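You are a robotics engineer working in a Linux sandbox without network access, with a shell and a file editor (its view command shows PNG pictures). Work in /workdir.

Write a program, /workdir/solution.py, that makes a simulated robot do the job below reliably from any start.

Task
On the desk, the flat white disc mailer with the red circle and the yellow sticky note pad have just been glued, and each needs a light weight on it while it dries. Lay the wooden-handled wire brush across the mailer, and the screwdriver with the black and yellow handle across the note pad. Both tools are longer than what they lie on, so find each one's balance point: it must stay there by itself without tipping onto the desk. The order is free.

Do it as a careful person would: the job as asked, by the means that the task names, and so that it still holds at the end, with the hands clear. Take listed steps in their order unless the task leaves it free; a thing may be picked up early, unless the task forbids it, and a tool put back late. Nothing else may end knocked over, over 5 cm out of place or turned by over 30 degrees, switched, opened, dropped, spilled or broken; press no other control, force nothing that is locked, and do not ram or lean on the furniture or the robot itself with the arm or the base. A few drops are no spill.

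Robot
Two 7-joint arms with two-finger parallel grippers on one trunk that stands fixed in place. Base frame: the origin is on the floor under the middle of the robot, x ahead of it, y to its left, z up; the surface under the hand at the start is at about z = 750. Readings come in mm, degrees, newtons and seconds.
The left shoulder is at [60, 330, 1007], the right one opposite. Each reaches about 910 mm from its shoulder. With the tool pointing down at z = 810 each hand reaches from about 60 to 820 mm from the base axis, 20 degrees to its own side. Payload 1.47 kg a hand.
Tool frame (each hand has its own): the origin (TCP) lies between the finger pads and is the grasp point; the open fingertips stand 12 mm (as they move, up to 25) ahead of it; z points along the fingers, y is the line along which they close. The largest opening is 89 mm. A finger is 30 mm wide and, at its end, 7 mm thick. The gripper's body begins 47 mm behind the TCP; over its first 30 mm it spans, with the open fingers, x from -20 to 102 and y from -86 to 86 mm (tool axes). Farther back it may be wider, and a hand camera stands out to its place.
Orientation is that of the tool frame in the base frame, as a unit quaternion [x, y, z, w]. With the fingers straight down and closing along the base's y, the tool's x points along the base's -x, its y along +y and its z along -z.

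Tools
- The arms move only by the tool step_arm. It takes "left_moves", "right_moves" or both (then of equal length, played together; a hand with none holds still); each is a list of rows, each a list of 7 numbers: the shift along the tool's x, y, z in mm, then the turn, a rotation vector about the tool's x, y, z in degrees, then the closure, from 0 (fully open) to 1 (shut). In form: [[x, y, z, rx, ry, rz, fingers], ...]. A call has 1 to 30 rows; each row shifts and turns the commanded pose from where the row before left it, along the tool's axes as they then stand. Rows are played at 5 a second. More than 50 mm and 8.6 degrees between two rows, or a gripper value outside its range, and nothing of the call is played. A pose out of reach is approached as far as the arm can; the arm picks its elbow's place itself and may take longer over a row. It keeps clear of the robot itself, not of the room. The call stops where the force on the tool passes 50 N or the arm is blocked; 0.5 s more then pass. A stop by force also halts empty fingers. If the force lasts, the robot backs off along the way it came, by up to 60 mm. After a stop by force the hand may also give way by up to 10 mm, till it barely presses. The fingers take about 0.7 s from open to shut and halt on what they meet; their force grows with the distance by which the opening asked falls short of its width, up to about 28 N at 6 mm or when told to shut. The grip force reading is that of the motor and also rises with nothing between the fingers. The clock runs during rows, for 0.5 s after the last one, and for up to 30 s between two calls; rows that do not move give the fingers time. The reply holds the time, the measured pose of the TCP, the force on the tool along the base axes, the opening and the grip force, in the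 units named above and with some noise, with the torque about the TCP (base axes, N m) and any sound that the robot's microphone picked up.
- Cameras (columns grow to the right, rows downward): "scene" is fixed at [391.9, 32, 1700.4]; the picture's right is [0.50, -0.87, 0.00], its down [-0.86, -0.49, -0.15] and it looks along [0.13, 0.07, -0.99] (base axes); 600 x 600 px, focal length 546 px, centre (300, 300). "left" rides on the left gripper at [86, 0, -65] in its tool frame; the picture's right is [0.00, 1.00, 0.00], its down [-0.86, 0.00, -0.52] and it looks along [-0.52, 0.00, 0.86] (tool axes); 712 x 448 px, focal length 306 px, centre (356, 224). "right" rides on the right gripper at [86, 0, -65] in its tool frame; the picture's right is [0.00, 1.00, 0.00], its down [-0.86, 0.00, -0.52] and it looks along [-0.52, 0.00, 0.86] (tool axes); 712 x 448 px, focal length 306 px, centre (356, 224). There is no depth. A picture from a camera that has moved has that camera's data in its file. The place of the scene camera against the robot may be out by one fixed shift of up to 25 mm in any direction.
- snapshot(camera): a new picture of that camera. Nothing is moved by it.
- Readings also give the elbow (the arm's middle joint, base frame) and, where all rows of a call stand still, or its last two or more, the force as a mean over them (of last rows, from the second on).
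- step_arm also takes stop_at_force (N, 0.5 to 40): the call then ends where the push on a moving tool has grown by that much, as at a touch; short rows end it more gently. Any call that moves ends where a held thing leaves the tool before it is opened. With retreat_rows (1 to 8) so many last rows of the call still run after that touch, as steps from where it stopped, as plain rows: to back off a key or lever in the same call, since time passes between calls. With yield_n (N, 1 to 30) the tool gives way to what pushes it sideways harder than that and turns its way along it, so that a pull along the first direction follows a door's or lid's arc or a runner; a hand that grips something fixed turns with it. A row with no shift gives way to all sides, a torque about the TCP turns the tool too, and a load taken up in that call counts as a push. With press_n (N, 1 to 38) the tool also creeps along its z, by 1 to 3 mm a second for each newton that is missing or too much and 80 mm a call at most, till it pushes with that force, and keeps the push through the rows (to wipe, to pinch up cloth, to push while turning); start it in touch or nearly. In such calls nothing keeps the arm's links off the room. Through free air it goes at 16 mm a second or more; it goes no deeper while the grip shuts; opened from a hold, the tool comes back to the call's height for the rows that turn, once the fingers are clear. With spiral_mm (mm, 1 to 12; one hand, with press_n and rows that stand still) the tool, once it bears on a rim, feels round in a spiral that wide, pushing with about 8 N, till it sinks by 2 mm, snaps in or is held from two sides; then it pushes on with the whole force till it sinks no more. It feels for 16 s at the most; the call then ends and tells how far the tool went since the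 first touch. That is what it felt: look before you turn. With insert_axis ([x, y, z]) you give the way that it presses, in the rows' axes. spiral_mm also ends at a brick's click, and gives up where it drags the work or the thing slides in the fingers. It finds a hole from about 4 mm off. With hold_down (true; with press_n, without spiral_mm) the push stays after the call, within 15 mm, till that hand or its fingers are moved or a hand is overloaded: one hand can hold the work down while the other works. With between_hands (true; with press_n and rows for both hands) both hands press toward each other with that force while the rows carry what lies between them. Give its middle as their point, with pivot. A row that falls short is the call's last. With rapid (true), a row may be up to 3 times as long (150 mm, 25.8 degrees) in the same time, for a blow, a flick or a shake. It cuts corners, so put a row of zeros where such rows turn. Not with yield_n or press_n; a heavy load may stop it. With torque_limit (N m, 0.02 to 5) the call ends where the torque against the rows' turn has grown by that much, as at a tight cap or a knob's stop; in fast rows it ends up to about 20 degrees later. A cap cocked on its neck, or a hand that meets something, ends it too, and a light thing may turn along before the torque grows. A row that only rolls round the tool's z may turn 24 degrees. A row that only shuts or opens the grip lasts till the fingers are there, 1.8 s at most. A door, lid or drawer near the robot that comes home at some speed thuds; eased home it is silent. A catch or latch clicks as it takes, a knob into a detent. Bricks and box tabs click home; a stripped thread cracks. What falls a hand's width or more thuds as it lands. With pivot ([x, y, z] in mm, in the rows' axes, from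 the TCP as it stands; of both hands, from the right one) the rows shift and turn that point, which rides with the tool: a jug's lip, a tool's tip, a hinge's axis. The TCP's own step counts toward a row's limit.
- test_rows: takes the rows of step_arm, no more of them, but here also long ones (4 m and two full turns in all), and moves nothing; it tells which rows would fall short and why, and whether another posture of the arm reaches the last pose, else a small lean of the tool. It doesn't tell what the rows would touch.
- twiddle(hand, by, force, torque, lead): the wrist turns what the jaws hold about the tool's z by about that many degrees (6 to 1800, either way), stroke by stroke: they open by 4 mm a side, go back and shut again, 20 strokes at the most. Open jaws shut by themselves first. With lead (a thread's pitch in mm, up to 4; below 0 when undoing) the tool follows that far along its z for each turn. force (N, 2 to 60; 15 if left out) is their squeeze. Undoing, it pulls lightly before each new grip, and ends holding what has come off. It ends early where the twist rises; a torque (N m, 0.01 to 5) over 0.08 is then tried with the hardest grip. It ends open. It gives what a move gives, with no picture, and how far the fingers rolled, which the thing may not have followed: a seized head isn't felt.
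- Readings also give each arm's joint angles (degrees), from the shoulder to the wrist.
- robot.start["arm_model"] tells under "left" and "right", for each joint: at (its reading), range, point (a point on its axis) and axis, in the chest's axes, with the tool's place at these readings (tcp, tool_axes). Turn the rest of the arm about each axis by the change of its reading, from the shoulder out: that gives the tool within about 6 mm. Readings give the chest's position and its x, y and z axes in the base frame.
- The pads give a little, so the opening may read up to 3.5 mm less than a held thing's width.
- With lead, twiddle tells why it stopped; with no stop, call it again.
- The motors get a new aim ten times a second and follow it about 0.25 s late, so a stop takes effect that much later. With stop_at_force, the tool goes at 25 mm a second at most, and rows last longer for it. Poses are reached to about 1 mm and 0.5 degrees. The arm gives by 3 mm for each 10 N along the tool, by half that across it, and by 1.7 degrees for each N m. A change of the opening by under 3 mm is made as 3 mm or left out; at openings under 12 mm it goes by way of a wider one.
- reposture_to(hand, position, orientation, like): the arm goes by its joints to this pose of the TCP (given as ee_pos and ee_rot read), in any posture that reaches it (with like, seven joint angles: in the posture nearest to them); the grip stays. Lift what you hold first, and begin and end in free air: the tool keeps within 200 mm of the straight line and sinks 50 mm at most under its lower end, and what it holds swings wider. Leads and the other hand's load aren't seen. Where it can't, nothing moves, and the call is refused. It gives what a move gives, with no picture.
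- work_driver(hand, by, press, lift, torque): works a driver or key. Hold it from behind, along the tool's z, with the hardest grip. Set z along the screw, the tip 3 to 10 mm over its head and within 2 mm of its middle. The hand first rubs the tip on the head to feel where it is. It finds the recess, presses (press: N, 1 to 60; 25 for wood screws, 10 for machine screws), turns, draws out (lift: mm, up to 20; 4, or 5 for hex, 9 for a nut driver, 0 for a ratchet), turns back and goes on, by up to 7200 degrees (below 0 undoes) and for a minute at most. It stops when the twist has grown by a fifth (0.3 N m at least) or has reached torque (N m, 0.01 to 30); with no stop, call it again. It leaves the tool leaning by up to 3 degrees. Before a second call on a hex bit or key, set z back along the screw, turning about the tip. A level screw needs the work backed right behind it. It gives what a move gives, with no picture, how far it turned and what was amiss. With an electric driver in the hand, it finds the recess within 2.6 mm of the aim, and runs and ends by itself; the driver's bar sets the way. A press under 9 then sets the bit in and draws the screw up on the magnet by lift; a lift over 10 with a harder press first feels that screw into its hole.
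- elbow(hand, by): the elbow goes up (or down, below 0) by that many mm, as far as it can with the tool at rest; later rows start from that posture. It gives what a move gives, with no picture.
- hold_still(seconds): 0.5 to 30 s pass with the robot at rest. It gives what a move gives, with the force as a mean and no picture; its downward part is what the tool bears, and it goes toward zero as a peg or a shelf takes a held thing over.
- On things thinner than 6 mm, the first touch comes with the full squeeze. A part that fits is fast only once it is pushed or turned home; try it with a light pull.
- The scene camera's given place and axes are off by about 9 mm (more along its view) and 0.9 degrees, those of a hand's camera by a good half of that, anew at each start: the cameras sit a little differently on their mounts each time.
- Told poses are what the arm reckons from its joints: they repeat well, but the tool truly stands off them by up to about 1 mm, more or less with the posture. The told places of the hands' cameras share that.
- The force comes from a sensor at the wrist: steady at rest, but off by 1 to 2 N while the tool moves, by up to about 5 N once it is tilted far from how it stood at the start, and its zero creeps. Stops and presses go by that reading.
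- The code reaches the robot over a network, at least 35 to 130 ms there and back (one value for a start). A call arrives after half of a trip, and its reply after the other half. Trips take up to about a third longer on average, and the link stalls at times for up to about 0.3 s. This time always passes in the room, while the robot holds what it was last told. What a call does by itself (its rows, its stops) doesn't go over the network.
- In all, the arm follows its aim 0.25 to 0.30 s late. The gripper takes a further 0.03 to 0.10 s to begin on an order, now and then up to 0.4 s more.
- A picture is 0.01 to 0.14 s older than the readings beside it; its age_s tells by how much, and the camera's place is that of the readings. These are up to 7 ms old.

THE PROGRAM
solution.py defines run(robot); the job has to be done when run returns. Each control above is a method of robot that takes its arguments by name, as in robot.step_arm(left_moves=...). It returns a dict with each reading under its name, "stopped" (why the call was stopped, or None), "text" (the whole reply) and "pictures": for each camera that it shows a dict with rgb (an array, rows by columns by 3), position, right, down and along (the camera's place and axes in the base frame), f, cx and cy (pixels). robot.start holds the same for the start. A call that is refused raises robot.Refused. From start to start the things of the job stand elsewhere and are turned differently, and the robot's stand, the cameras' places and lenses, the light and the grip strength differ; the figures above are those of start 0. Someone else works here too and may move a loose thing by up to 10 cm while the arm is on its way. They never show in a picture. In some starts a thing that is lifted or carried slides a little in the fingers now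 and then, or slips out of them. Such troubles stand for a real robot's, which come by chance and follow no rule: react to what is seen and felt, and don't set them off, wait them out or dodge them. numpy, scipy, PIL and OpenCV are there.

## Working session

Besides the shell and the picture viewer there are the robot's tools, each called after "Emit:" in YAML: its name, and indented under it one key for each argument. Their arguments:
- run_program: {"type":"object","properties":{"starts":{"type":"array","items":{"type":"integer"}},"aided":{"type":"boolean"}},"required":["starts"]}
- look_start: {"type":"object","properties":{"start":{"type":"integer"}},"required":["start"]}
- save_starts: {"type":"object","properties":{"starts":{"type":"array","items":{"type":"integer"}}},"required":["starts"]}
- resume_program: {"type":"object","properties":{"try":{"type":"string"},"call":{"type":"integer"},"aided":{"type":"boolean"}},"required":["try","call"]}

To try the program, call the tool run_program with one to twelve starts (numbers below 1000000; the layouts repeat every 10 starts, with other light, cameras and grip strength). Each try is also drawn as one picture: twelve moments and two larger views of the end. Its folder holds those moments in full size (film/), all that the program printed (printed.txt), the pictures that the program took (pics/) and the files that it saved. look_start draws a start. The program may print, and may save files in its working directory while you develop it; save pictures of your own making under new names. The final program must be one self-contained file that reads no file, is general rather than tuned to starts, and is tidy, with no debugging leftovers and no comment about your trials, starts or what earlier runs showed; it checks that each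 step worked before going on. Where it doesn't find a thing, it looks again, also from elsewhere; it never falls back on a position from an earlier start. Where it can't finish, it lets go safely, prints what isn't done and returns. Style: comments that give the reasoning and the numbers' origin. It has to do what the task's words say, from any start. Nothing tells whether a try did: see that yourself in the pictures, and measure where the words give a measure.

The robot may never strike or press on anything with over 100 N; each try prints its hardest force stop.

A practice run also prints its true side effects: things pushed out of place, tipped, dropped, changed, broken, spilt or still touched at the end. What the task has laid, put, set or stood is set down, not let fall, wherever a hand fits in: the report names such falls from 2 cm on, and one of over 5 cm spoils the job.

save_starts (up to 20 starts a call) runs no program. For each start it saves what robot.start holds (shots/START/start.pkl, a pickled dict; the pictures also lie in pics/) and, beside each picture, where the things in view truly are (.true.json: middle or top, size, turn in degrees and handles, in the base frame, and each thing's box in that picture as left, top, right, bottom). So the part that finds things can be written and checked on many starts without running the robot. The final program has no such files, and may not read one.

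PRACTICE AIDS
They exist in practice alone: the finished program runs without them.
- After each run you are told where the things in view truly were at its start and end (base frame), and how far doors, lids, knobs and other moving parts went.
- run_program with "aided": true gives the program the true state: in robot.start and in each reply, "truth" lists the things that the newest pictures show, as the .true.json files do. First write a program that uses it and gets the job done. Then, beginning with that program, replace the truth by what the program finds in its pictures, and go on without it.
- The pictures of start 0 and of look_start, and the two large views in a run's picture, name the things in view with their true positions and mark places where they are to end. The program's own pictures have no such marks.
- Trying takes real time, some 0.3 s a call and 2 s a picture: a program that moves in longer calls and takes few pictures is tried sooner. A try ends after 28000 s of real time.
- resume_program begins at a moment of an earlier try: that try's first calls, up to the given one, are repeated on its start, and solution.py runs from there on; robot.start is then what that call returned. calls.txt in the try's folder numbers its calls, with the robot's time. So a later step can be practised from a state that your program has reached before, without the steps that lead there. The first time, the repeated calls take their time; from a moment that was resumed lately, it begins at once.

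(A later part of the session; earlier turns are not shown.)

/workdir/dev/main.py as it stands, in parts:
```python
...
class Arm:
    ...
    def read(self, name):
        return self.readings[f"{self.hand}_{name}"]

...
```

Emit:
run_program:
  starts: [14,13]
  aided: true

```text
start 14: the program ran to its end; ended at 327 s after 206 calls; force stops 0; side effects: none; picture: runs/029_start14/film.png
truly, at the start (base frame, mm): flat screwdriver middle [442.0, 39.0, 765.0], turned -110.0 degrees; sticky note pad middle [488.0, -270.0, 753.0], turned 95.0 degrees; wire brush middle [775.0, 186.0, 770.0], turned 7.0 degrees; disc mailer middle [586.0, 41.0, 756.0], turned 177.0 degrees; audio mixer computer level knob middle [583.0, -244.0, 788.0], turned to 135.0 degrees (shut 0.0, open 270.0); audio mixer computer pan knob middle [608.0, -244.0, 791.0], turned to 135.0 degrees (shut 0.0, open 270.0); audio mixer computer bass knob middle [633.0, -244.0, 794.0], turned to 135.0 degrees (shut 0.0, open 270.0); audio mixer deck level knob middle [583.0, -206.0, 788.0], turned to 0.0 degrees (shut 0.0, open 270.0); audio mixer deck pan knob middle [608.0, -206.0, 791.0], turned to 135.0 degrees (shut 0.0, open 270.0); audio mixer main fader middle [609.0, -322.0, 792.0], slid to 30.0 (shut 0.0, open 60.0); audio mixer deck bass knob middle [633.0, -206.0, 794.0], turned to 135.0 degrees (shut 0.0, open 270.0); audio mixer computer treble knob middle [659.0, -244.0, 797.0], turned to 135.0 degrees (shut 0.0, open 270.0); audio mixer deck treble knob middle [659.0, -206.0, 797.0], turned to 135.0 degrees (shut 0.0, open 270.0); audio mixer guest level knob middle [583.0, -168.0, 788.0], turned to 0.0 degrees (shut 0.0, open 270.0); audio mixer guest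 pan knob middle [608.0, -168.0, 791.0], turned to 135.0 degrees (shut 0.0, open 270.0); audio mixer computer gain knob middle [684.0, -244.0, 800.0], turned to 135.0 degrees (shut 0.0, open 270.0)
truly, at the end (base frame, mm): flat screwdriver middle [481.0, -286.0, 771.0], turned -69.0 degrees; sticky note pad middle [488.0, -270.0, 753.0], turned 95.0 degrees; wire brush middle [572.0, 10.0, 782.0], turned 70.0 degrees; disc mailer middle [586.0, 41.0, 756.0], turned 177.0 degrees
truly, parts that move: audio mixer computer level knob turns from 0 (shut) to 270 (open) degrees: 135 at the start, 135 to 135 on the way, 135 at the end; audio mixer computer pan knob turns from 0 (shut) to 270 (open) degrees: 135 at the start, 135 to 135 on the way, 135 at the end; audio mixer computer bass knob turns from 0 (shut) to 270 (open) degrees: 135 at the start, 135 to 135 on the way, 135 at the end; audio mixer deck level knob turns from 0 (shut) to 270 (open) degrees: 0 at the start, 0 to 0 on the way, 0 at the end; audio mixer deck pan knob turns from 0 (shut) to 270 (open) degrees: 135 at the start, 135 to 135 on the way, 135 at the end; audio mixer main fader slides from 0 (shut) to 60 (open) mm: 30 at the start, 30 to 30 on the way, 30 at the end; audio mixer deck bass knob turns from 0 (shut) to 270 (open) degrees: 135 at the start, 135 to 135 on the way, 135 at the end; audio mixer computer treble knob turns from 0 (shut) to 270 (open) degrees: 135 at the start, 135 to 135 on the way, 135 at the end
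MODE far
Setback: the wire brush slid in the fingers.
Done: the screwdriver across the note pad.
Done: the wire brush across the disc mailer.

start 13: the program ran to its end; ended at 156 s after 103 calls; force stops 0; side effects: none; picture: runs/029_start13/film.png
truly, at the start (base frame, mm): flat screwdriver middle [387.0, 106.0, 765.0], turned 91.0 degrees; sticky note pad middle [351.0, -159.0, 753.0], turned -34.0 degrees; wire brush middle [629.0, 202.0, 770.0], turned 11.0 degrees; disc mailer middle [521.0, 54.0, 756.0], turned -174.0 degrees; audio mixer mic level knob middle [483.0, -130.0, 788.0], turned to 0.0 degrees (shut 0.0, open 270.0); audio mixer mic pan knob middle [508.0, -130.0, 791.0], turned to 135.0 degrees (shut 0.0, open 270.0); audio mixer guest level knob middle [483.0, -168.0, 788.0], turned to 0.0 degrees (shut 0.0, open 270.0); audio mixer mic bass knob middle [533.0, -130.0, 794.0], turned to 135.0 degrees (shut 0.0, open 270.0); audio mixer guest pan knob middle [508.0, -168.0, 791.0], turned to 135.0 degrees (shut 0.0, open 270.0); audio mixer guest bass knob middle [533.0, -168.0, 794.0], turned to 135.0 degrees (shut 0.0, open 270.0); audio mixer mic treble knob middle [559.0, -130.0, 797.0], turned to 135.0 degrees (shut 0.0, open 270.0); audio mixer deck level knob middle [483.0, -206.0, 788.0], turned to 0.0 degrees (shut 0.0, open 270.0); audio mixer deck pan knob middle [508.0, -206.0, 791.0], turned to 135.0 degrees (shut 0.0, open 270.0); audio mixer guest treble knob middle [559.0, -168.0, 797.0], turned to 135.0 degrees (shut 0.0, open 270.0); audio mixer deck bass knob middle [533.0, -206.0, 794.0], turned to 135.0 degrees (shut 0.0, open 270.0); audio mixer mic gain knob middle [584.0, -130.0, 800.0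], turned to 0.0 degrees (shut 0.0, open 270.0)
truly, at the end (base frame, mm): flat screwdriver middle [343.0, -139.0, 771.0], turned 151.0 degrees; sticky note pad middle [351.0, -159.0, 753.0], turned -34.0 degrees; wire brush middle [489.0, 49.0, 782.0], turned 10.0 degrees; disc mailer middle [521.0, 54.0, 756.0], turned -174.0 degrees; remote control power key middle [614.0, 423.0, 976.0], slid to -0.0 (shut 0.0, open 3.0); remote control input key middle [651.0, 416.0, 976.0], slid to -0.0 (shut 0.0, open 3.0); audio mixer main fader middle [509.0, -322.0, 792.0], slid to 30.0 (shut 0.0, open 60.0); audio mixer computer level knob middle [483.0, -244.0, 788.0], turned to 135.0 degrees (shut 0.0, open 270.0); remote control louder key middle [685.0, 410.0, 976.0], slid to -0.0 (shut 0.0, open 3.0); audio mixer computer pan knob middle [508.0, -244.0, 791.0], turned to 135.0 degrees (shut 0.0, open 270.0); remote control middle [685.0, 410.0, 963.0], turned 80.0 degrees; audio mixer phones knob middle [579.0, -322.0, 799.0], turned to 0.0 degrees (shut 0.0, open 270.0); audio mixer deck level knob middle [483.0, -206.0, 788.0], turned to 0.0 degrees (shut 0.0, open 270.0); audio mixer computer bass knob middle [533.0, -244.0, 794.0], turned to 135.0 degrees (shut 0.0, open 270.0); audio mixer deck pan knob middle [508.0, -206.0, 791.0], turned to 135.0 degrees (shut 0.0, open 270.0); audio mixer phantom key middle [582.0, -287.0, 796.0], slid to -0.0 (shut 0.0, open 3.0)
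truly, parts that move: audio mixer mic level knob turns from 0 (shut) to 270 (open) degrees: 0 at the start, 0 to 0 on the way, 0 at the end; audio mixer mic pan knob turns from 0 (shut) to 270 (open) degrees: 135 at the start, 135 to 135 on the way, 135 at the end; audio mixer guest level knob turns from 0 (shut) to 270 (open) degrees: 0 at the start, 0 to 0 on the way, 0 at the end; audio mixer mic bass knob turns from 0 (shut) to 270 (open) degrees: 135 at the start, 135 to 135 on the way, 135 at the end; audio mixer guest pan knob turns from 0 (shut) to 270 (open) degrees: 135 at the start, 135 to 135 on the way, 135 at the end; audio mixer guest bass knob turns from 0 (shut) to 270 (open) degrees: 135 at the start, 135 to 135 on the way, 135 at the end; audio mixer mic treble knob turns from 0 (shut) to 270 (open) degrees: 135 at the start, 135 to 135 on the way, 135 at the end; audio mixer deck level knob turns from 0 (shut) to 270 (open) degrees: 0 at the start, 0 to 0 on the way, 0 at the end
MODE shaft
Done: the screwdriver across the note pad.
Done: the wire brush across the disc mailer.
```

```bash
cd /workdir; python3 dev/carry.py '029*' | cut -c1-400; python3 dev/weak.py '029*'; grep 'TRUTH wire' runs/029_start14/log.txt | awk '{print $10,$11,$12,$13,$15}' | paste -sd' ' | sed 's/\.0//g' | cut -c1-1300
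```

```text
029_start13 
  49.0 ('left', 60, 6, 55, 180, 0, 29) w6.1 <z38 t0> 4/-3 <z42 t0>. <z36 t0>..... <z39 t0>.... <z21 t0> [bring touch z34 w6.1].
  116.1 ('left', 35, 30, 0, 0, 0, 29) w29.6 <z42 t1>.......... <z33 t1> [bring touch z41 w29.6].
029_start14  <z20 t0> <z40 t0>........ 3/1 <z44 t2> 4/0 <z20 t0> [_take_bearings touch z30 w21.2]. <z30 t0>. <z31 t12>. <z22 t12> [_take_bearings touch z31 w30.1]. <z20 t0> <z15 t2>
  172.1 ('left', -42, 33, 0, 0, 8, 29) w32.8 <z37 t2>............. <z21 t2> [bring touch z36 w32.8]. [take_hold touch z33 w46.1] <z22 t8>
  239.7 ('left', 35, 30, 0, 180, 8, 29) w30.4 <z40 t8> 2/-1 16/-4 <z22 t10> [get_free touch z38 w30.4] [get_free touch z38 w30.4] <z20 t0>
  287.6 ('left', 35, 30, 0, 180, 0, 29) w29.5 <z41 t0>........... <z32 t0> [bring touch z42 w29.5].
029_start13 curl 1 | 8:reach_for screwdriver s=0.27 e=0 a=0; True [-4.9 12.6 6.; True [-5. -0.5 12.
029_start14 curl 1 | MOVED brush [ 36. -41.   0.] after _take_bearings/go/inspect/look_down/move; MOVED brush [-1.  0. 20.] after _take_bearings/go/take_hold/grip; MOVED brush [-6. -5.  1.] after _take_bearings/go/bring/carry/move; MOVED brush [-8. -6.  0.] after _take_bearings/go/bring/carry/move; MOVED brush [-7. -5.  0.] after _take_bearings/go/bring/carry/move; MOVED brush [-7. -5.  1.] after _take_bearings/go/bring/carry/move; MOVED brush [-9. -6.  0.] after _take_bearings/go/bring/carry/move; MOVED brush [-8. 
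[811, 145, 770] 10 0 [810, 146, 790] 9 0 [804, 141, 791] 15 0 [796, 135, 791] 20 1 [789, 130, 791] 26 1 [782, 125, 792] 31 1 [773, 119, 792] 37 1 [766, 114, 791] 43 1 [758, 108, 792] 48 1 [749, 102, 792] 54 1 [741, 96, 794] 59 2 [742, 96, 770] 59 0 [739, 97, 780] 60 0 [817, 84, 781] 90 12 [817, 84, 772] 90 12 [820, 84, 770] 90 0 [825, 84, 772] 90 8 [824, 85, 790] 90 8 [703, 74, 792] 90 10 [704, 75, 772] 90 10 [704, 75, 772] 90 9 [701, 75, 770] 90 0 [701, 73, 791] 90 0 [679, 69, 791] 90 0 [660, 64, 791] 90 0 [639, 60, 793] 90 0 [619, 55, 793] 90 0 [599, 50, 792] 90 0 [595, 50, 792] 84 0 [591, 51, 793] 77 0 [587, 52, 792] 70 0 [579, 31, 792] 70 0 [572, 10, 793] 70 0 [572, 10, 782] 70 0
```

View /workdir/runs/029_start14/film.png

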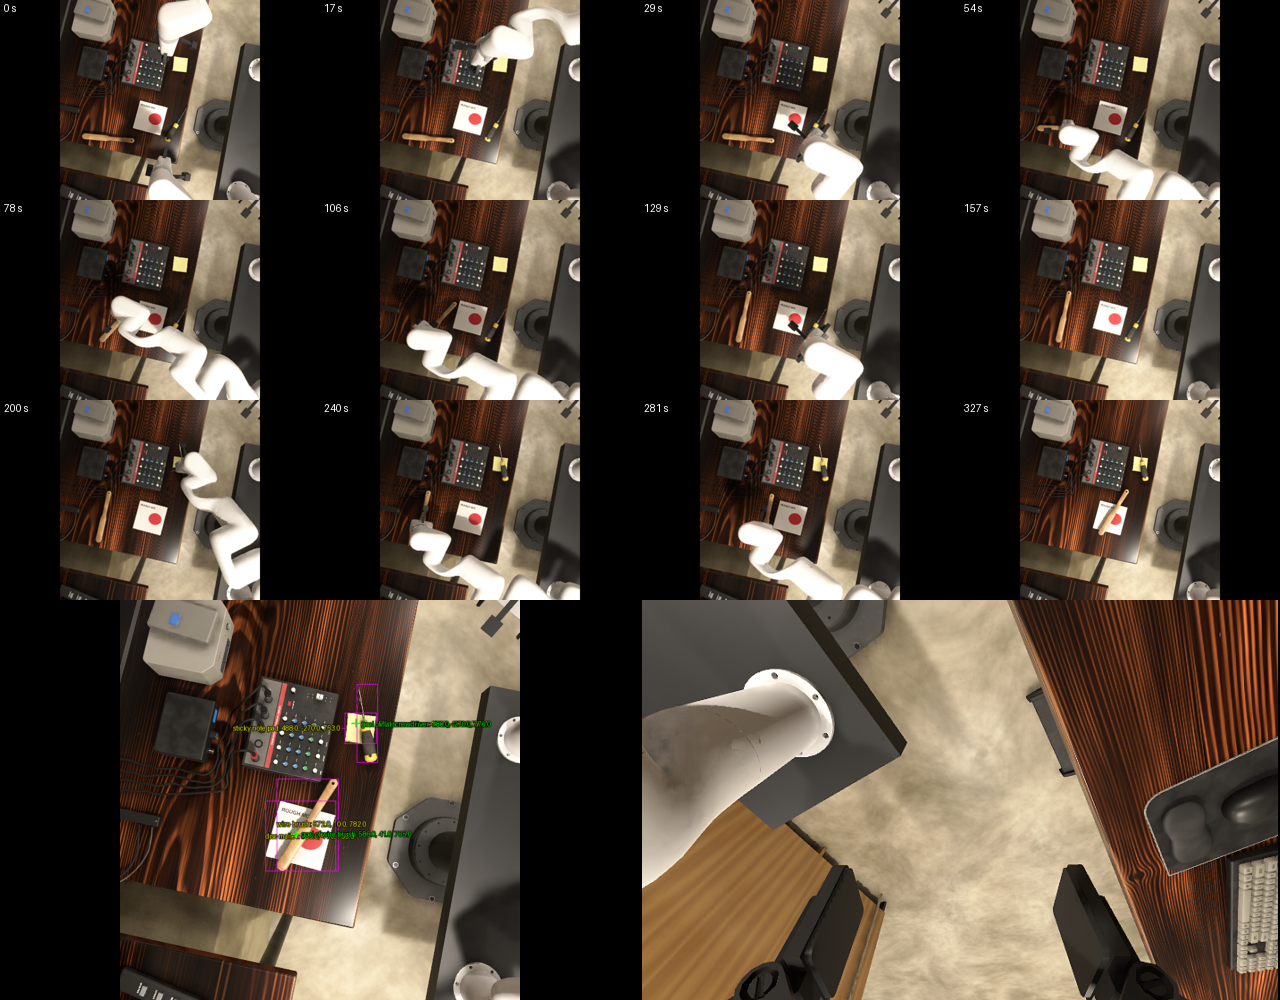

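```bash
cd /workdir; awk 'length>112{print FNR": "length}' dev/main.py | paste -sd' '; python3 - <<'E'
import ast,re,collections
src=open('/workdir/dev/main.py').read(); t=ast.parse(src)
names=[n.name for n in ast.walk(t) if isinstance(n,(ast.FunctionDef,ast.ClassDef))]+[x.id for n in t.body if isinstance(n,ast.Assign) for x in ast.walk(n.targets[0]) if isinstance(x,ast.Name)]+[a.asname or a.name for n in t.body if isinstance(n,(ast.Import,ast.ImportFrom)) for a in n.names]
print('unused',[n for n in names if len(re.findall(r'\b'+n+r'\b',src))<2])
for f in ast.walk(t):
    if isinstance(f,ast.FunctionDef):
        st={x.id for x in ast.walk(f) if isinstance(x,ast.Name) and isinstance(x.ctx,ast.Store)}|{a.arg for a in f.args.args}; ld={x.id for x in ast.walk(f) if isinstance(x,ast.Name) and isinstance(x.ctx,ast.Load)}
        if st-ld-{'_','self'}: print(f.name,st-ld)
E
sed -n '/def reach_for/,/def verify/p' dev/main.py
```

```text
283: 113 396: 116 648: 113
unused ['run']
rough_matches {'_', 'score'}
    def reach_for(self, shape, base):
        """Hover over the tool till two looks agree on its place. Tell how to grip it, where it is
        and where to lay it."""
        tool, agreed = self.known[shape.name], False
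        for _ in range(6):
            grasp, place = self.plan(tool, base)
            arm, hover = self.use(grasp.hand), grasp.pose(tool).shifted(HOVER * UP)
            if np.linalg.norm((arm.pose().position - hover.position)[:2]) > 150:
                arm.rise()
                arm.move(within_reach(arm.hand, hover.at_height(CLEAR_HEIGHT)))
            arm.opening = grasp.width + SLACK
            arm.move(hover, pace=25)
            if agreed:
                return grasp, tool, place
            seen = find(arm.look(), shape, tool, self.plausible)
            if not (seen and same_place(seen, tool, 25)):  # from so close, a part may pass for another
                seen = self.inspect(shape, arm.hand, hover.turn)
            tool, agreed = seen, same_place(seen, tool) and seen.shape.grips == tool.shape.grips
        raise Trouble(f"the {shape.name} is seen in another place at every look")

    def take_hold(self, grasp, tool):
        """Come down round the tool and grip it; tell the grasp as it came out."""
        arm = self.arms[grasp.hand]
        self.misses.append((tool, grasp.x))  # till it has worked
        short = arm.lower(grasp.pose(tool), pace=5)
        if short > 8:  # higher, the pads would miss the screwdriver's widest part
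            raise Trouble(f"the fingers met something on the way down to the {tool.shape.name}")
        if arm.readings["stopped"]:  # a finger stands on a base, and reaches 2 mm farther as it shuts
            grasp = grasp._replace(height=grasp.height + short + 3)
            arm.move(grasp.pose(tool))
        arm.grip(0)
        if not -5 < arm.read("grip_width") - grasp.width < 10:  # a tool that lies aslant is wider
            raise Trouble(f"the fingers did not close on the {tool.shape.name} as planned")
        self.misses.pop()
        return grasp._replace(width=arm.read("grip_width"))

    def carry(self, grasp, tool, goal, watch):
        """Take the held tool to above the goal, and return the views on the way. A tool that has
        slid down would shove light things along unfelt, so near them it is looked at after each
        step, and raised by as much as it sags."""
        arm, rim, obstacles = self.arms[grasp.hand], footprint(tool.shape), obstacles_of(self.others(tool))
        legs, height = route(tool, goal, grasp.x, self.others(tool))

        def in_the_open(stop):
            return all(obstacle.top > height or obstacle.gap(stop.at(rim)) > BERTH for obstacle in obstacles)

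        stops = [stop for leg in legs for stop, after in zip(leg, leg[1:] + [None])
                 if after is None or not in_the_open(after)]
        views = []
        for stop in [tool] + stops:
            lifted = replace(stop, position=np.array([*stop.position[:2], height + watch.sag]))
            arm.move(grasp.pose(lifted), pace=7 if stop is tool else 14)
            self.known[tool.shape.name] = stop
            views.append(arm.look())
            watch.update(views[-1])
            views[-1].hide(lifted.parts())
            # Past a drop of 14 the pads hold only its top edge. A lesser slide calls for a new grip
            # only in the open: put down half on a base, the brush would topple.
            if (abs(arm.read("grip_width") - grasp.width) > 5 or watch.drop > 14
                    or watch.sag > (6 if in_the_open(stop) else 30)):
                raise Trouble(f"the {tool.shape.name} slid in the fingers")
            if height + watch.sag > lifted.position[2] + 2:
                arm.move(grasp.pose(lifted).at_height(height + watch.sag + grasp.height), pace=7)
        return views

    def moved_to(self, base, views):
        """Where the base has gone, if anywhere, by the last of the views that shows it. A held
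        tool hides much of it, so what counts is a far better fit than at its known place."""
        for view in reversed(views):
            score = refine(view, base).score
            moved = find(view, base.shape, base, self.plausible, 0.1 + 1.5 * score)
            if moved or score > 0.12:
                return moved
        return None

    def bring(self, grasp, tool, place, base):
        """Carry the tool to its place, following the base if that was moved, and set it down."""
        arm = self.arms[grasp.hand]
        watch = SlideWatch(arm.look(), tool, grasp.x)
        views = self.carry(grasp, tool, place, watch)
        for _ in range(3):
            moved = is_over(place, base) and self.moved_to(base, views)
            if not moved:
                break
            base = self.known[base.shape.name] = moved
            _, goal = choose(place, base, self.others(tool, base), [grasp])
            views, place = self.carry(grasp, place, goal, watch), goal
        excess = arm.touch_down(place.position[2] + grasp.height)
        watch.update(arm.look())
        # It bears within 2 mm of where it should. Let go on something higher, it could roll anywhere.
        if excess > max(watch.sag, 0) + 6 and arm.holds():
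            self.carry(grasp, place, tool, watch)
            raise Trouble(f"something lay where the {tool.shape.name} was to go")
        arm.let_go()

    def verify(self, shape, hand=None, turn=None):
```

```bash
cd /workdir && awk 'length>112 {print FILENAME": "FNR": "length}' dev/main.py; wc -l dev/main.py; diff dev/main.py dev/main_v6.py && echo same
```

```text
dev/main.py: 283: 113
dev/main.py: 396: 116
dev/main.py: 648: 113
1148 dev/main.py
same
```

```bash
cd /workdir && sed -n 1,420p dev/main.py
```

```text
"""Lay the screwdriver across the sticky note pad and the wire brush across the disc mailer.

Each thing is a small 3-D model whose outline is fitted to the pictures: the scene camera tells
roughly where it is, a hand camera exactly. A tool is gripped near its balance point, carried
low, set down by touch with that point over its base, and looked at again once it is free.
Things may be moved or slip, so each is looked at just before the hand commits to it, and a job
that goes wrong begins anew from what is then seen.

Lengths are in mm, angles in degrees, forces in N; places are in the base frame unless noted.
"""
from collections import namedtuple
from dataclasses import dataclass, replace
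from functools import cache
from itertools import islice, product

import cv2
import numpy as np
from scipy.spatial import ConvexHull
from scipy.spatial.transform import Rotation

DESK = 750.0
WORK_AREA = ((240, -560), (960, 330))  # corners of the part of the desk that the hands reach
UP = np.array([0.0, 0.0, 1.0])
DOWN = np.diag([1.0, -1.0, -1.0])  # the rotation of a hand that points down with its camera ahead
OPEN = 89.0  # the fingers' largest opening
SIDES = {"left": 1, "right": -1}


class Trouble(Exception):
    """A step did not work; the job has to be looked at anew."""


def rot_z(degrees):
    c, s = np.cos(np.radians(degrees)), np.sin(np.radians(degrees))
    return np.array([[c, -s, 0], [s, c, 0], [0, 0, 1]])


def wrap(degrees):
    return (degrees + 180) % 360 - 180


def ramp(x, zero, one):
    return np.clip((x - zero) / (one - zero), 0, 1)


def grid(*reaches):
    """All combinations of nine even steps within each of the reaches."""
    steps = np.meshgrid(*[np.linspace(-reach, reach, 9) for reach in reaches])
    return np.stack(steps, -1).reshape(-1, len(reaches))


# ---------------------------------------------------------------------------------------------
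# Models. Sizes are measured on the things. A model's origin is under its middle, z is up, and a
# tool's x runs from its handle to its working end.

# A convex piece. One without colour only takes up room; a higher layer is drawn over a lower.
Part = namedtuple("Part", "colour points layer", defaults=[0])


@dataclass(eq=False)
class Shape:
    name: str
    parts: list
    twins: tuple = (0,)        # turns about `middle` that only its exact outline tells apart
    middle: tuple = (0, 0, 0)  # the middle of what shows well in a picture
    top: float = 0             # of a base: the height of the face that bears the tool
    balance: float = 0         # of a tool: the x at which it tips over an edge
    grips: tuple = ()          # of a tool: (x, width, cost) of places with parallel sides; the
                               # cost grows as its weight pries more at the fingers there


def box(xs, ys, zs):
    return np.array(list(product(xs, ys, zs)), float)


def circle(radius):
    angles = np.radians(np.arange(0, 360, 15))
    return radius * np.c_[np.cos(angles), np.sin(angles)]


def oval_bar(*profile):
    """A piece of the screwdriver from (x, half width) pairs; it is 31 high where 34 wide."""
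    return np.array([(x, y, 15.5 + 0.91 * z) for x, radius in profile for y, z in circle(radius)])


def wooden_bar(*profile):
    """A piece of the brush from (x, half width) pairs: 14 thick and bevelled, on 20 mm bristles,
    with the handle rising by 6 more."""
    section = ((2, 20), (0, 22), (0, 31), (3, 34))
    return np.vstack([box([x], (bevel - half, half - bevel), [z + np.interp(x, (-137, -12, 9), (6, 2, 0))])
                      for x, half in profile for bevel, z in section])


def fallen(brush, roll, width):
    """The brush on its side or back, as it may lie after a slip; its handle is then that wide."""
    turn = Rotation.from_euler("x", roll, degrees=True)
    rolled = [turn.apply(part.points - 29 * UP) for part in brush.parts]  # about the handle's axis
    parts = [Part(part.colour or "steel", points - np.vstack(rolled)[:, 2].min() * UP, 0 if part.colour else 1)
             for part, points in zip(brush.parts, rolled)]
    return replace(brush, parts=parts, grips=((-20, width, 0), (-55, width, 10)))


# The steel shaft outweighs most of the handle, so the screwdriver balances at its collar.
SCREWDRIVER = Shape("screwdriver", [
    Part("yellow", oval_bar((-108, 4), (-106.5, 9), (-104, 13), (-100, 16), (-95, 17), (-89, 17))),
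    Part("black", oval_bar((-89, 17), (-48, 16), (-38, 14.5), (-26, 12.5))),
    Part("yellow", oval_bar((-26, 12.5), (-9, 13), (-4, 11.5), (-2, 7))),
    Part(None, oval_bar((-2, 3), (107, 3)))],
    twins=(0, 180), middle=(-55, 0, 0), balance=-12, grips=((-42, 33, 0), (-80, 33, 45), (60, 6, 55)))

# The brush stands on its bristles, and their steel draws its balance point into the head.
BRUSH = Shape("wire brush", [
    Part("wood", wooden_bar((-137, 4), (-133, 9.5), (-126, 12), (-60, 11), (-12, 9.5))),
    Part("wood", wooden_bar((-12, 9.5), (9, 14.5), (18, 15), (116, 15), (125, 11.5), (130, 5))),
    Part(None, box((10, 120), (-11, 11), (0, 20)), -1)],
    twins=(0, 180), balance=35, grips=((35, 30, 0), (-25, 21, 18), (-55, 21, 27), (-85, 22, 36)))
FALLEN_BRUSHES = [fallen(BRUSH, 85, 14), fallen(BRUSH, -85, 14), fallen(BRUSH, 180, 21)]

MAILER = Shape("disc mailer", [
    Part("white", box((-75, 75), (-75, 75), (0, 12))),
    Part("white", box((-75, 75), (-75, 75), [12]), 1),
    Part("red", np.array([(26 + x, y, 12) for x, y in circle(31)]), 2)], top=12)

# The pad's top sheet, as (y, lift): stuck down along +y, and curled up stiffly toward -y, with its
# +x corner the higher one.
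SHEET = ((38, 0), (7, 0), (-7, 1.3), (-19, 4.4), (-36, 12))
PAD = Shape("note pad", [Part("paper", box((-38, 38), (-38, 38), (0, 6)))] + [
    Part("paper", np.array([(x, y, 6 + lift * (1 + x / 130)) for x in (-38, 38) for y, lift in strip]), 1)
    for strip in zip(SHEET, SHEET[1:])], twins=(0, 90, 180, 270), top=6)

# The mixer is wired in place, so its red stripe locates all that stays put: its body with the
# knobs, its plugs, the top of the high desk on the left, and this desk's front and left edges.
MIXER = Shape("mixer", [
    Part("red", box((-7, 7), (-114, 114), [45]), 1),
    Part(None, box((-144, 61), (-118, 118), (0, 55))),
    Part(None, box((15, 110), (-100, 112), (0, 140))),
    Part(None, box((-140, 400), (547, 900), (170, 205)))], middle=(-90, 0, 0))
DESK_FRONT, DESK_LEFT = -300, 475

BASES = {SCREWDRIVER: PAD, BRUSH: MAILER}


@dataclass(eq=False)
class Thing:
    """A shape at a place, and how well (0 to 1) a picture bears that out."""
    shape: Shape
    position: np.ndarray
    yaw: float
    score: float = 0.0

    @classmethod
    def pinned(cls, shape, local, place, yaw):
        """The shape with its own point `local` at `place`."""
        return cls(shape, place - rot_z(yaw) @ local, yaw)

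    def at(self, local):
        return self.position + np.asarray(local, float) @ rot_z(self.yaw).T

    def local(self, place):
        return (place - self.position) @ rot_z(self.yaw)

    def balance_point(self):
        return self.at((self.shape.balance, 0, 0))

    def parts(self):
        return [part._replace(points=self.at(part.points)) for part in self.shape.parts]


def finger_parts(position, rotation, opening):
    """Both fingers: 30 x 7 mm plates with round corners, and the links behind them."""
    tip = np.interp(opening, (0, 33, 67, OPEN), (24, 23, 18, 12))  # they swing forward to shut
    parts = []
    for side in (-1, 1):
        def span(near, far):
            return side * (opening / 2 + np.array([near, far]))
        plate = np.vstack([box((-x, x), span(0, 7), [tip - z])
                           for x, z in ((11, 0), (13.8, 1.2), (15, 4), (15, 44))])
        rib = box((-10, 10), span(5, 14), (tip - 12, tip - 60))
        link = box((-14, 14), span(0, 45), (tip - 38, tip - 70))
        parts += [Part(colour, position + points @ rotation.T)
                  for colour, points in (("black", plate), (None, rib), (None, link))]
    return parts


# ---------------------------------------------------------------------------------------------
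# Seeing

# Ranges of the tint, log(red / green) and log(green / blue), and of green. The tint doesn't depend
# on the light's strength; the ranges reach from direct light to the warmer shade, and 0.04 beyond.
COLOURS = {
    "paper": ((-0.08, 0.14), (0.30, 0.75), (45, 255)),
    "white": ((-0.06, 0.16), (-0.05, 0.19), (80, 255)),
    "red": ((0.40, 2.0), (-0.12, 0.17), (5, 255)),
    "yellow": ((0.05, 0.32), (0.54, 1.5), (35, 255)),
    "black": ((-0.03, 0.18), (0.0, 0.20), (10, 130)),
    "steel": ((-0.03, 0.25), (0.0, 0.20), (10, 255)),
    "wood": ((0.17, 0.37), (0.26, 0.48), (60, 255))}
FINGER_TINT = (0.097, 0.125)  # of the parked fingers, as a mean over many cameras

# Scores: a thing in plain view reaches 0.3 to 0.7, grain and glare on the desk stay near 0.1.
FOUND, PLAIN = 0.22, 0.38


def grown(mask, radius):
    return cv2.dilate(mask, cv2.getStructuringElement(cv2.MORPH_ELLIPSE, (2 * radius + 1,) * 2))


def sample(image, pixels):
    return cv2.remap(image, np.float32(pixels), None, cv2.INTER_LINEAR)


class View:
    """A picture with its camera, which sits `shift` off its told place and adds `cast` to every
    tint. `clear` is 1 where nothing known stands in the way."""

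    def __init__(self, picture, shift=0.0, cast=0.0):
        self.position = np.asarray(picture["position"], float) + shift
        self.axes = np.array([picture[key] for key in ("right", "down", "along")], float)
        self.f = picture["f"]
        self.centre = np.array([picture["cx"], picture["cy"]]) - 0.5
        self.rgb = cv2.GaussianBlur(np.float32(picture["rgb"]), (0, 0), 0.8)
        # Edges are judged against the brightness around them, so that they count in shade too.
        self.light = cv2.blur(cv2.dilate(self.rgb.max(2), np.ones((11, 11))), (5, 5))
        self.burnt = ramp(self.rgb[..., 1], 190, 245)  # overexposure pales every tint, the cast too
        self.tint = -np.diff(np.log(self.rgb + 10)) - cast * (1 - self.burnt[..., None])
        self.clear = np.ones(self.rgb.shape[:2], np.float32)
        self.likenesses = {}

    def project(self, points):
        local = (points - self.position) @ self.axes.T
        return self.centre + self.f * local[..., :2] / np.maximum(local[..., 2:], 5)

    def scale(self, point):
        """Pixels per mm at that point."""
        return self.f / np.linalg.norm(point - self.position)

    def hull(self, points):
        pixels = np.float32(self.project(points))
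        order = cv2.convexHull(pixels, returnPoints=False)[:, 0]
        return points[order], pixels[order]

    def mask(self, parts):
        mask = np.zeros(self.clear.shape, np.uint8)
        for part in parts:
            cv2.fillConvexPoly(mask, np.int32(np.round(self.hull(part.points)[1])), 1)
        return mask

    def hide(self, parts):
        self.clear[grown(self.mask(parts), 4) > 0] = 0

    def likeness(self, colour):
        """For each pixel, how well (0 to 1) it matches the colour."""
        if colour not in self.likenesses:
            (a0, a1), (b0, b1), (g0, g1) = COLOURS[colour]
            a, b, green, paling = self.tint[..., 0], self.tint[..., 1], self.rgb[..., 1], 0.15 * self.burnt
            a0, b0 = a0 - paling, b0 - paling
            if colour == "paper":  # it may turn plain white, but is then less red than the floor
                b0 = b0 + paling * np.interp(a, (0.02, 0.06), (-1, 1))
            self.likenesses[colour] = np.float32(
                ramp(a, a0 - 0.08, a0) * ramp(a, a1 + 0.08, a1)
                * ramp(b, b0 - 0.1, b0) * ramp(b, b1 + 0.1, b1)
                * ramp(green, 0.6 * g0, g0) * ramp(green, 1.3 * g1, g1))
            if colour == "steel":  # wires are speckled, unlike the other grey things
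                shade = np.log(green + 10)
                speckle = cv2.GaussianBlur(np.abs(shade - cv2.GaussianBlur(shade, (0, 0), 1.5)), (0, 0), 2)
                self.likenesses[colour] *= ramp(speckle, 0, 0.05)
        return self.likenesses[colour]

    def contrast(self, pixels, offsets):
        """The change of colour across each pixel, as a share of the brightness there."""
        step = sample(self.rgb, pixels + offsets) - sample(self.rgb, pixels - offsets)
        return np.abs(step).mean(-1) / (sample(self.light, pixels) + 25)


def outline(view, parts, spacing=3.0):
    """Points on the parts' visible outline, with their outward normals in the picture."""
    hulls = [view.hull(part.points) for part in parts]
    points, normals, colours = [], [], []
    for part, (corners, pixels) in zip(parts, hulls):
        if part.colour in (None, "steel"):  # bristles have no sharp edge
            continue
        # A neighbour hides the outline, except for the seam on top where the colour changes.
        covers = [(hull[1], other.points[:, 2].mean() + 4 if other.colour not in (None, part.colour) else np.inf)
                  for other, hull in zip(parts, hulls) if other is not part and other.layer >= part.layer]
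        sides, drawn = np.roll(corners, -1, 0) - corners, np.roll(pixels, -1, 0) - pixels
        lengths = np.linalg.norm(sides, axis=1)
        ends = np.cumsum(lengths)
        along = np.arange(spacing / 2, ends[-1], spacing)
        k = np.searchsorted(ends, along)
        spots = corners[k] + sides[k] * (1 - (ends[k] - along) / lengths[k])[:, None]
        outward = drawn[k, ::-1] * (1, -1) / (np.linalg.norm(drawn[k], axis=1)[:, None] + 1e-9)
        for spot, normal, beside in zip(spots, outward, view.project(spots) + outward):
            if all(spot[2] > seam or cv2.pointPolygonTest(cover, beside.tolist(), False) < 0
                   for cover, seam in covers):
                points.append(spot)
                normals.append(normal)
                colours.append(part.colour)
    return np.array(points), np.array(normals), np.array(colours)


def edge_evidence(view, pixels, normals, colours, span):
    """For rows of outline pixels: how much each lies on an edge that runs its way and has its
    colour inside, and whether it can be seen at all."""
    across = span * normals
    along = across[:, ::-1] * (1, -1)
    strength = np.maximum(view.contrast(pixels, across) - view.contrast(pixels, along) / 2, 0)
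    strength /= strength + 0.15  # saturates, so that a few harsh edges can't outvote the rest
    inner, outer = pixels - across - normals, pixels + across + normals
    for colour in set(colours):
        own, likeness = colours == colour, view.likeness(colour)
        strength[:, own] *= ((0.4 + 0.6 * sample(likeness, inner[:, own]))
                             * (1 - 0.3 * sample(likeness, outer[:, own])))
    seen = sample(view.clear, inner) * sample(view.clear, outer) > 0.99
    return strength * seen, seen


def agreement(view, thing):
    """How well the thing's outline and colours agree with the picture, from 0 to 1."""
    parts = thing.parts()
    points, normals, colours = outline(view, parts)
    span = max(1.5, view.scale(thing.position))
    strength, seen = edge_evidence(view, view.project(points[None]), normals, colours, span)
    edges = strength.sum() / max(seen.sum(), 0.55 * seen.size)  # a mere glimpse proves little
    shares, covered = [], view.clear == 0
    doubt = 30 * view.scale(thing.position) ** 2  # a colour counts once 30 square mm of it show
    for colour in dict.fromkeys(part.colour for part in reversed(parts) if part.colour):
        area = (view.mask([part for part in parts if part.colour == colour]) > 0) & ~covered
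        covered |= area
        shares.append(view.likeness(colour)[area].sum() / (area.sum() + doubt))
    return float(edges * np.mean(shares))


def refine(view, thing):
    """Shift and turn the thing, in ever finer steps, till its outline lies on the picture's edges."""
    radius = max(np.abs(part.points).max() for part in thing.shape.parts if part.colour)
    for reach in (6, 2.5, 0.8):
        steps = grid(reach, reach, np.degrees(reach / radius))
        turns = Rotation.from_euler("z", steps[:, 2:], degrees=True).as_matrix()
        places = thing.position + steps * (1, 1, 0)
        points, normals, colours = outline(view, thing.parts())
        moved = (points - thing.position) @ turns.transpose(0, 2, 1) + places[:, None]
        span = max(1.2, 0.3 * reach * view.scale(thing.position))
        strength, seen = edge_evidence(view, view.project(moved), normals, colours, span)
        # Hidden points count as middling, and of equal fits the nearest wins.
        best = np.argmax(np.where(seen, strength, 0.25).mean(1) - 1e-4 * np.abs(steps).sum(1))
        thing = Thing(thing.shape, places[best], wrap(thing.yaw + steps[best, 2]))
    return replace(thing, score=agreement(view, thing))


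def rough_matches(view, shape, area, floor, cell=3.0):
    """The places in the area where the shape's colours, seen from above, match, the best first."""
    parts = [part for part in shape.parts if part.colour]
    corners = np.vstack([part.points for part in parts])
    half = int(np.linalg.norm(corners[:, :2], axis=1).max() / cell) + 6
    xs, ys = (np.arange(low - half * cell, high + half * cell, cell) for low, high in zip(*area))
    heights = np.full((len(ys), len(xs)), floor + corners[:, 2].mean())
    pixels = view.project(np.stack([*np.meshgrid(xs, ys), heights], -1))
    colours = list(dict.fromkeys(part.colour for part in parts))
    # What can't be seen is 0, between a match (0.6) and a mismatch (-0.4).
    plans = [sample((view.likeness(colour) - 0.4) * view.clear, pixels) for colour in colours]
    yaws = np.arange(0.0, 90 if shape is PAD else 360, 6)
    scores = np.zeros((len(yaws), len(ys), len(xs)), np.float32)
    for score, yaw in zip(scores, yaws):
        labels = np.zeros((2 * half + 1,) * 2, np.uint8)
        for part in parts:
            cells = np.int32(np.round((part.points @ rot_z(yaw).T)[:, :2] / cell + half))
            cv2.fillConvexPoly(labels, cv2.convexHull(cells), colours.index(part.colour) + 1)
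        for label, (colour, plan) in enumerate(zip(colours, plans), 1):
            inside = np.float32(labels == label)
            around = grown(inside, 4) - inside
            kernel = inside / inside.sum() - around / around.sum()
            weight = 0.4 if colour == "black" else 1  # black says little on a dark desk
            score += weight * cv2.filter2D(plan, -1, kernel, borderType=cv2.BORDER_CONSTANT)
    scores = scores[:, half:-half, half:-half]
    best = scores.max(0)
    for _ in range(12):
        row, column = np.unravel_index(best.argmax(), best.shape)
        place = np.array([xs[column + half], ys[row + half], floor])
        yield Thing(shape, place, yaws[scores[:, row, column].argmax()])
        cv2.circle(best, (int(column), int(row)), int(40 / cell), -9, -1)


def twins(thing):
    middle = thing.shape.middle
    return [Thing.pinned(thing.shape, middle, thing.at(middle), thing.yaw + turn)
            for turn in thing.shape.twins]


def turned_like(thing, earlier):
    return min(twins(thing), key=lambda twin: abs(wrap(twin.yaw - earlier.yaw)))


def same_place(thing, earlier, within=8):
    """Whether two sightings agree, by default to twice a hand camera's error. A degree counts as
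    1.6 mm, about as at a tool's end."""
    return max(np.linalg.norm(thing.position - earlier.position), 1.6 * abs(wrap(thing.yaw - earlier.yaw))) < within


def find(view, shape, hint=None, plausible=bool, least=FOUND):
    """The shape's best fit with a score above `least`, or None. With a hint, only the desk around
    that is searched: 100 mm that it may have been moved, and 40 for the cameras' errors."""
    area = (hint.position[:2] - 140, hint.position[:2] + 140) if hint else WORK_AREA
    floor = hint.position[2] if hint else DESK

    def guesses(model, count):
        return list(islice(filter(plausible, rough_matches(view, model, area, floor)), count))

    def best_fit(roughs):
        if shape is PAD:  # most views don't show which side is curled: that stays as it is known
            roughs = [turned_like(rough, hint or rough) for rough in roughs]
        else:
            roughs = [twin for rough in roughs for twin in twins(rough)]
        fits = [refine(view, rough) for rough in roughs]
        return max((fit for fit in fits if fit.score > least), key=lambda fit: fit.score, default=None)

    best = best_fit(guesses(shape, 3) + ([hint] if hint else []))
    if shape is BRUSH and not (best and best.score > PLAIN):
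        best = best_fit([guess for model in FALLEN_BRUSHES for guess in guesses(model, 2)]
                        + ([best] if best else []))
    if shape is MIXER and best:
```

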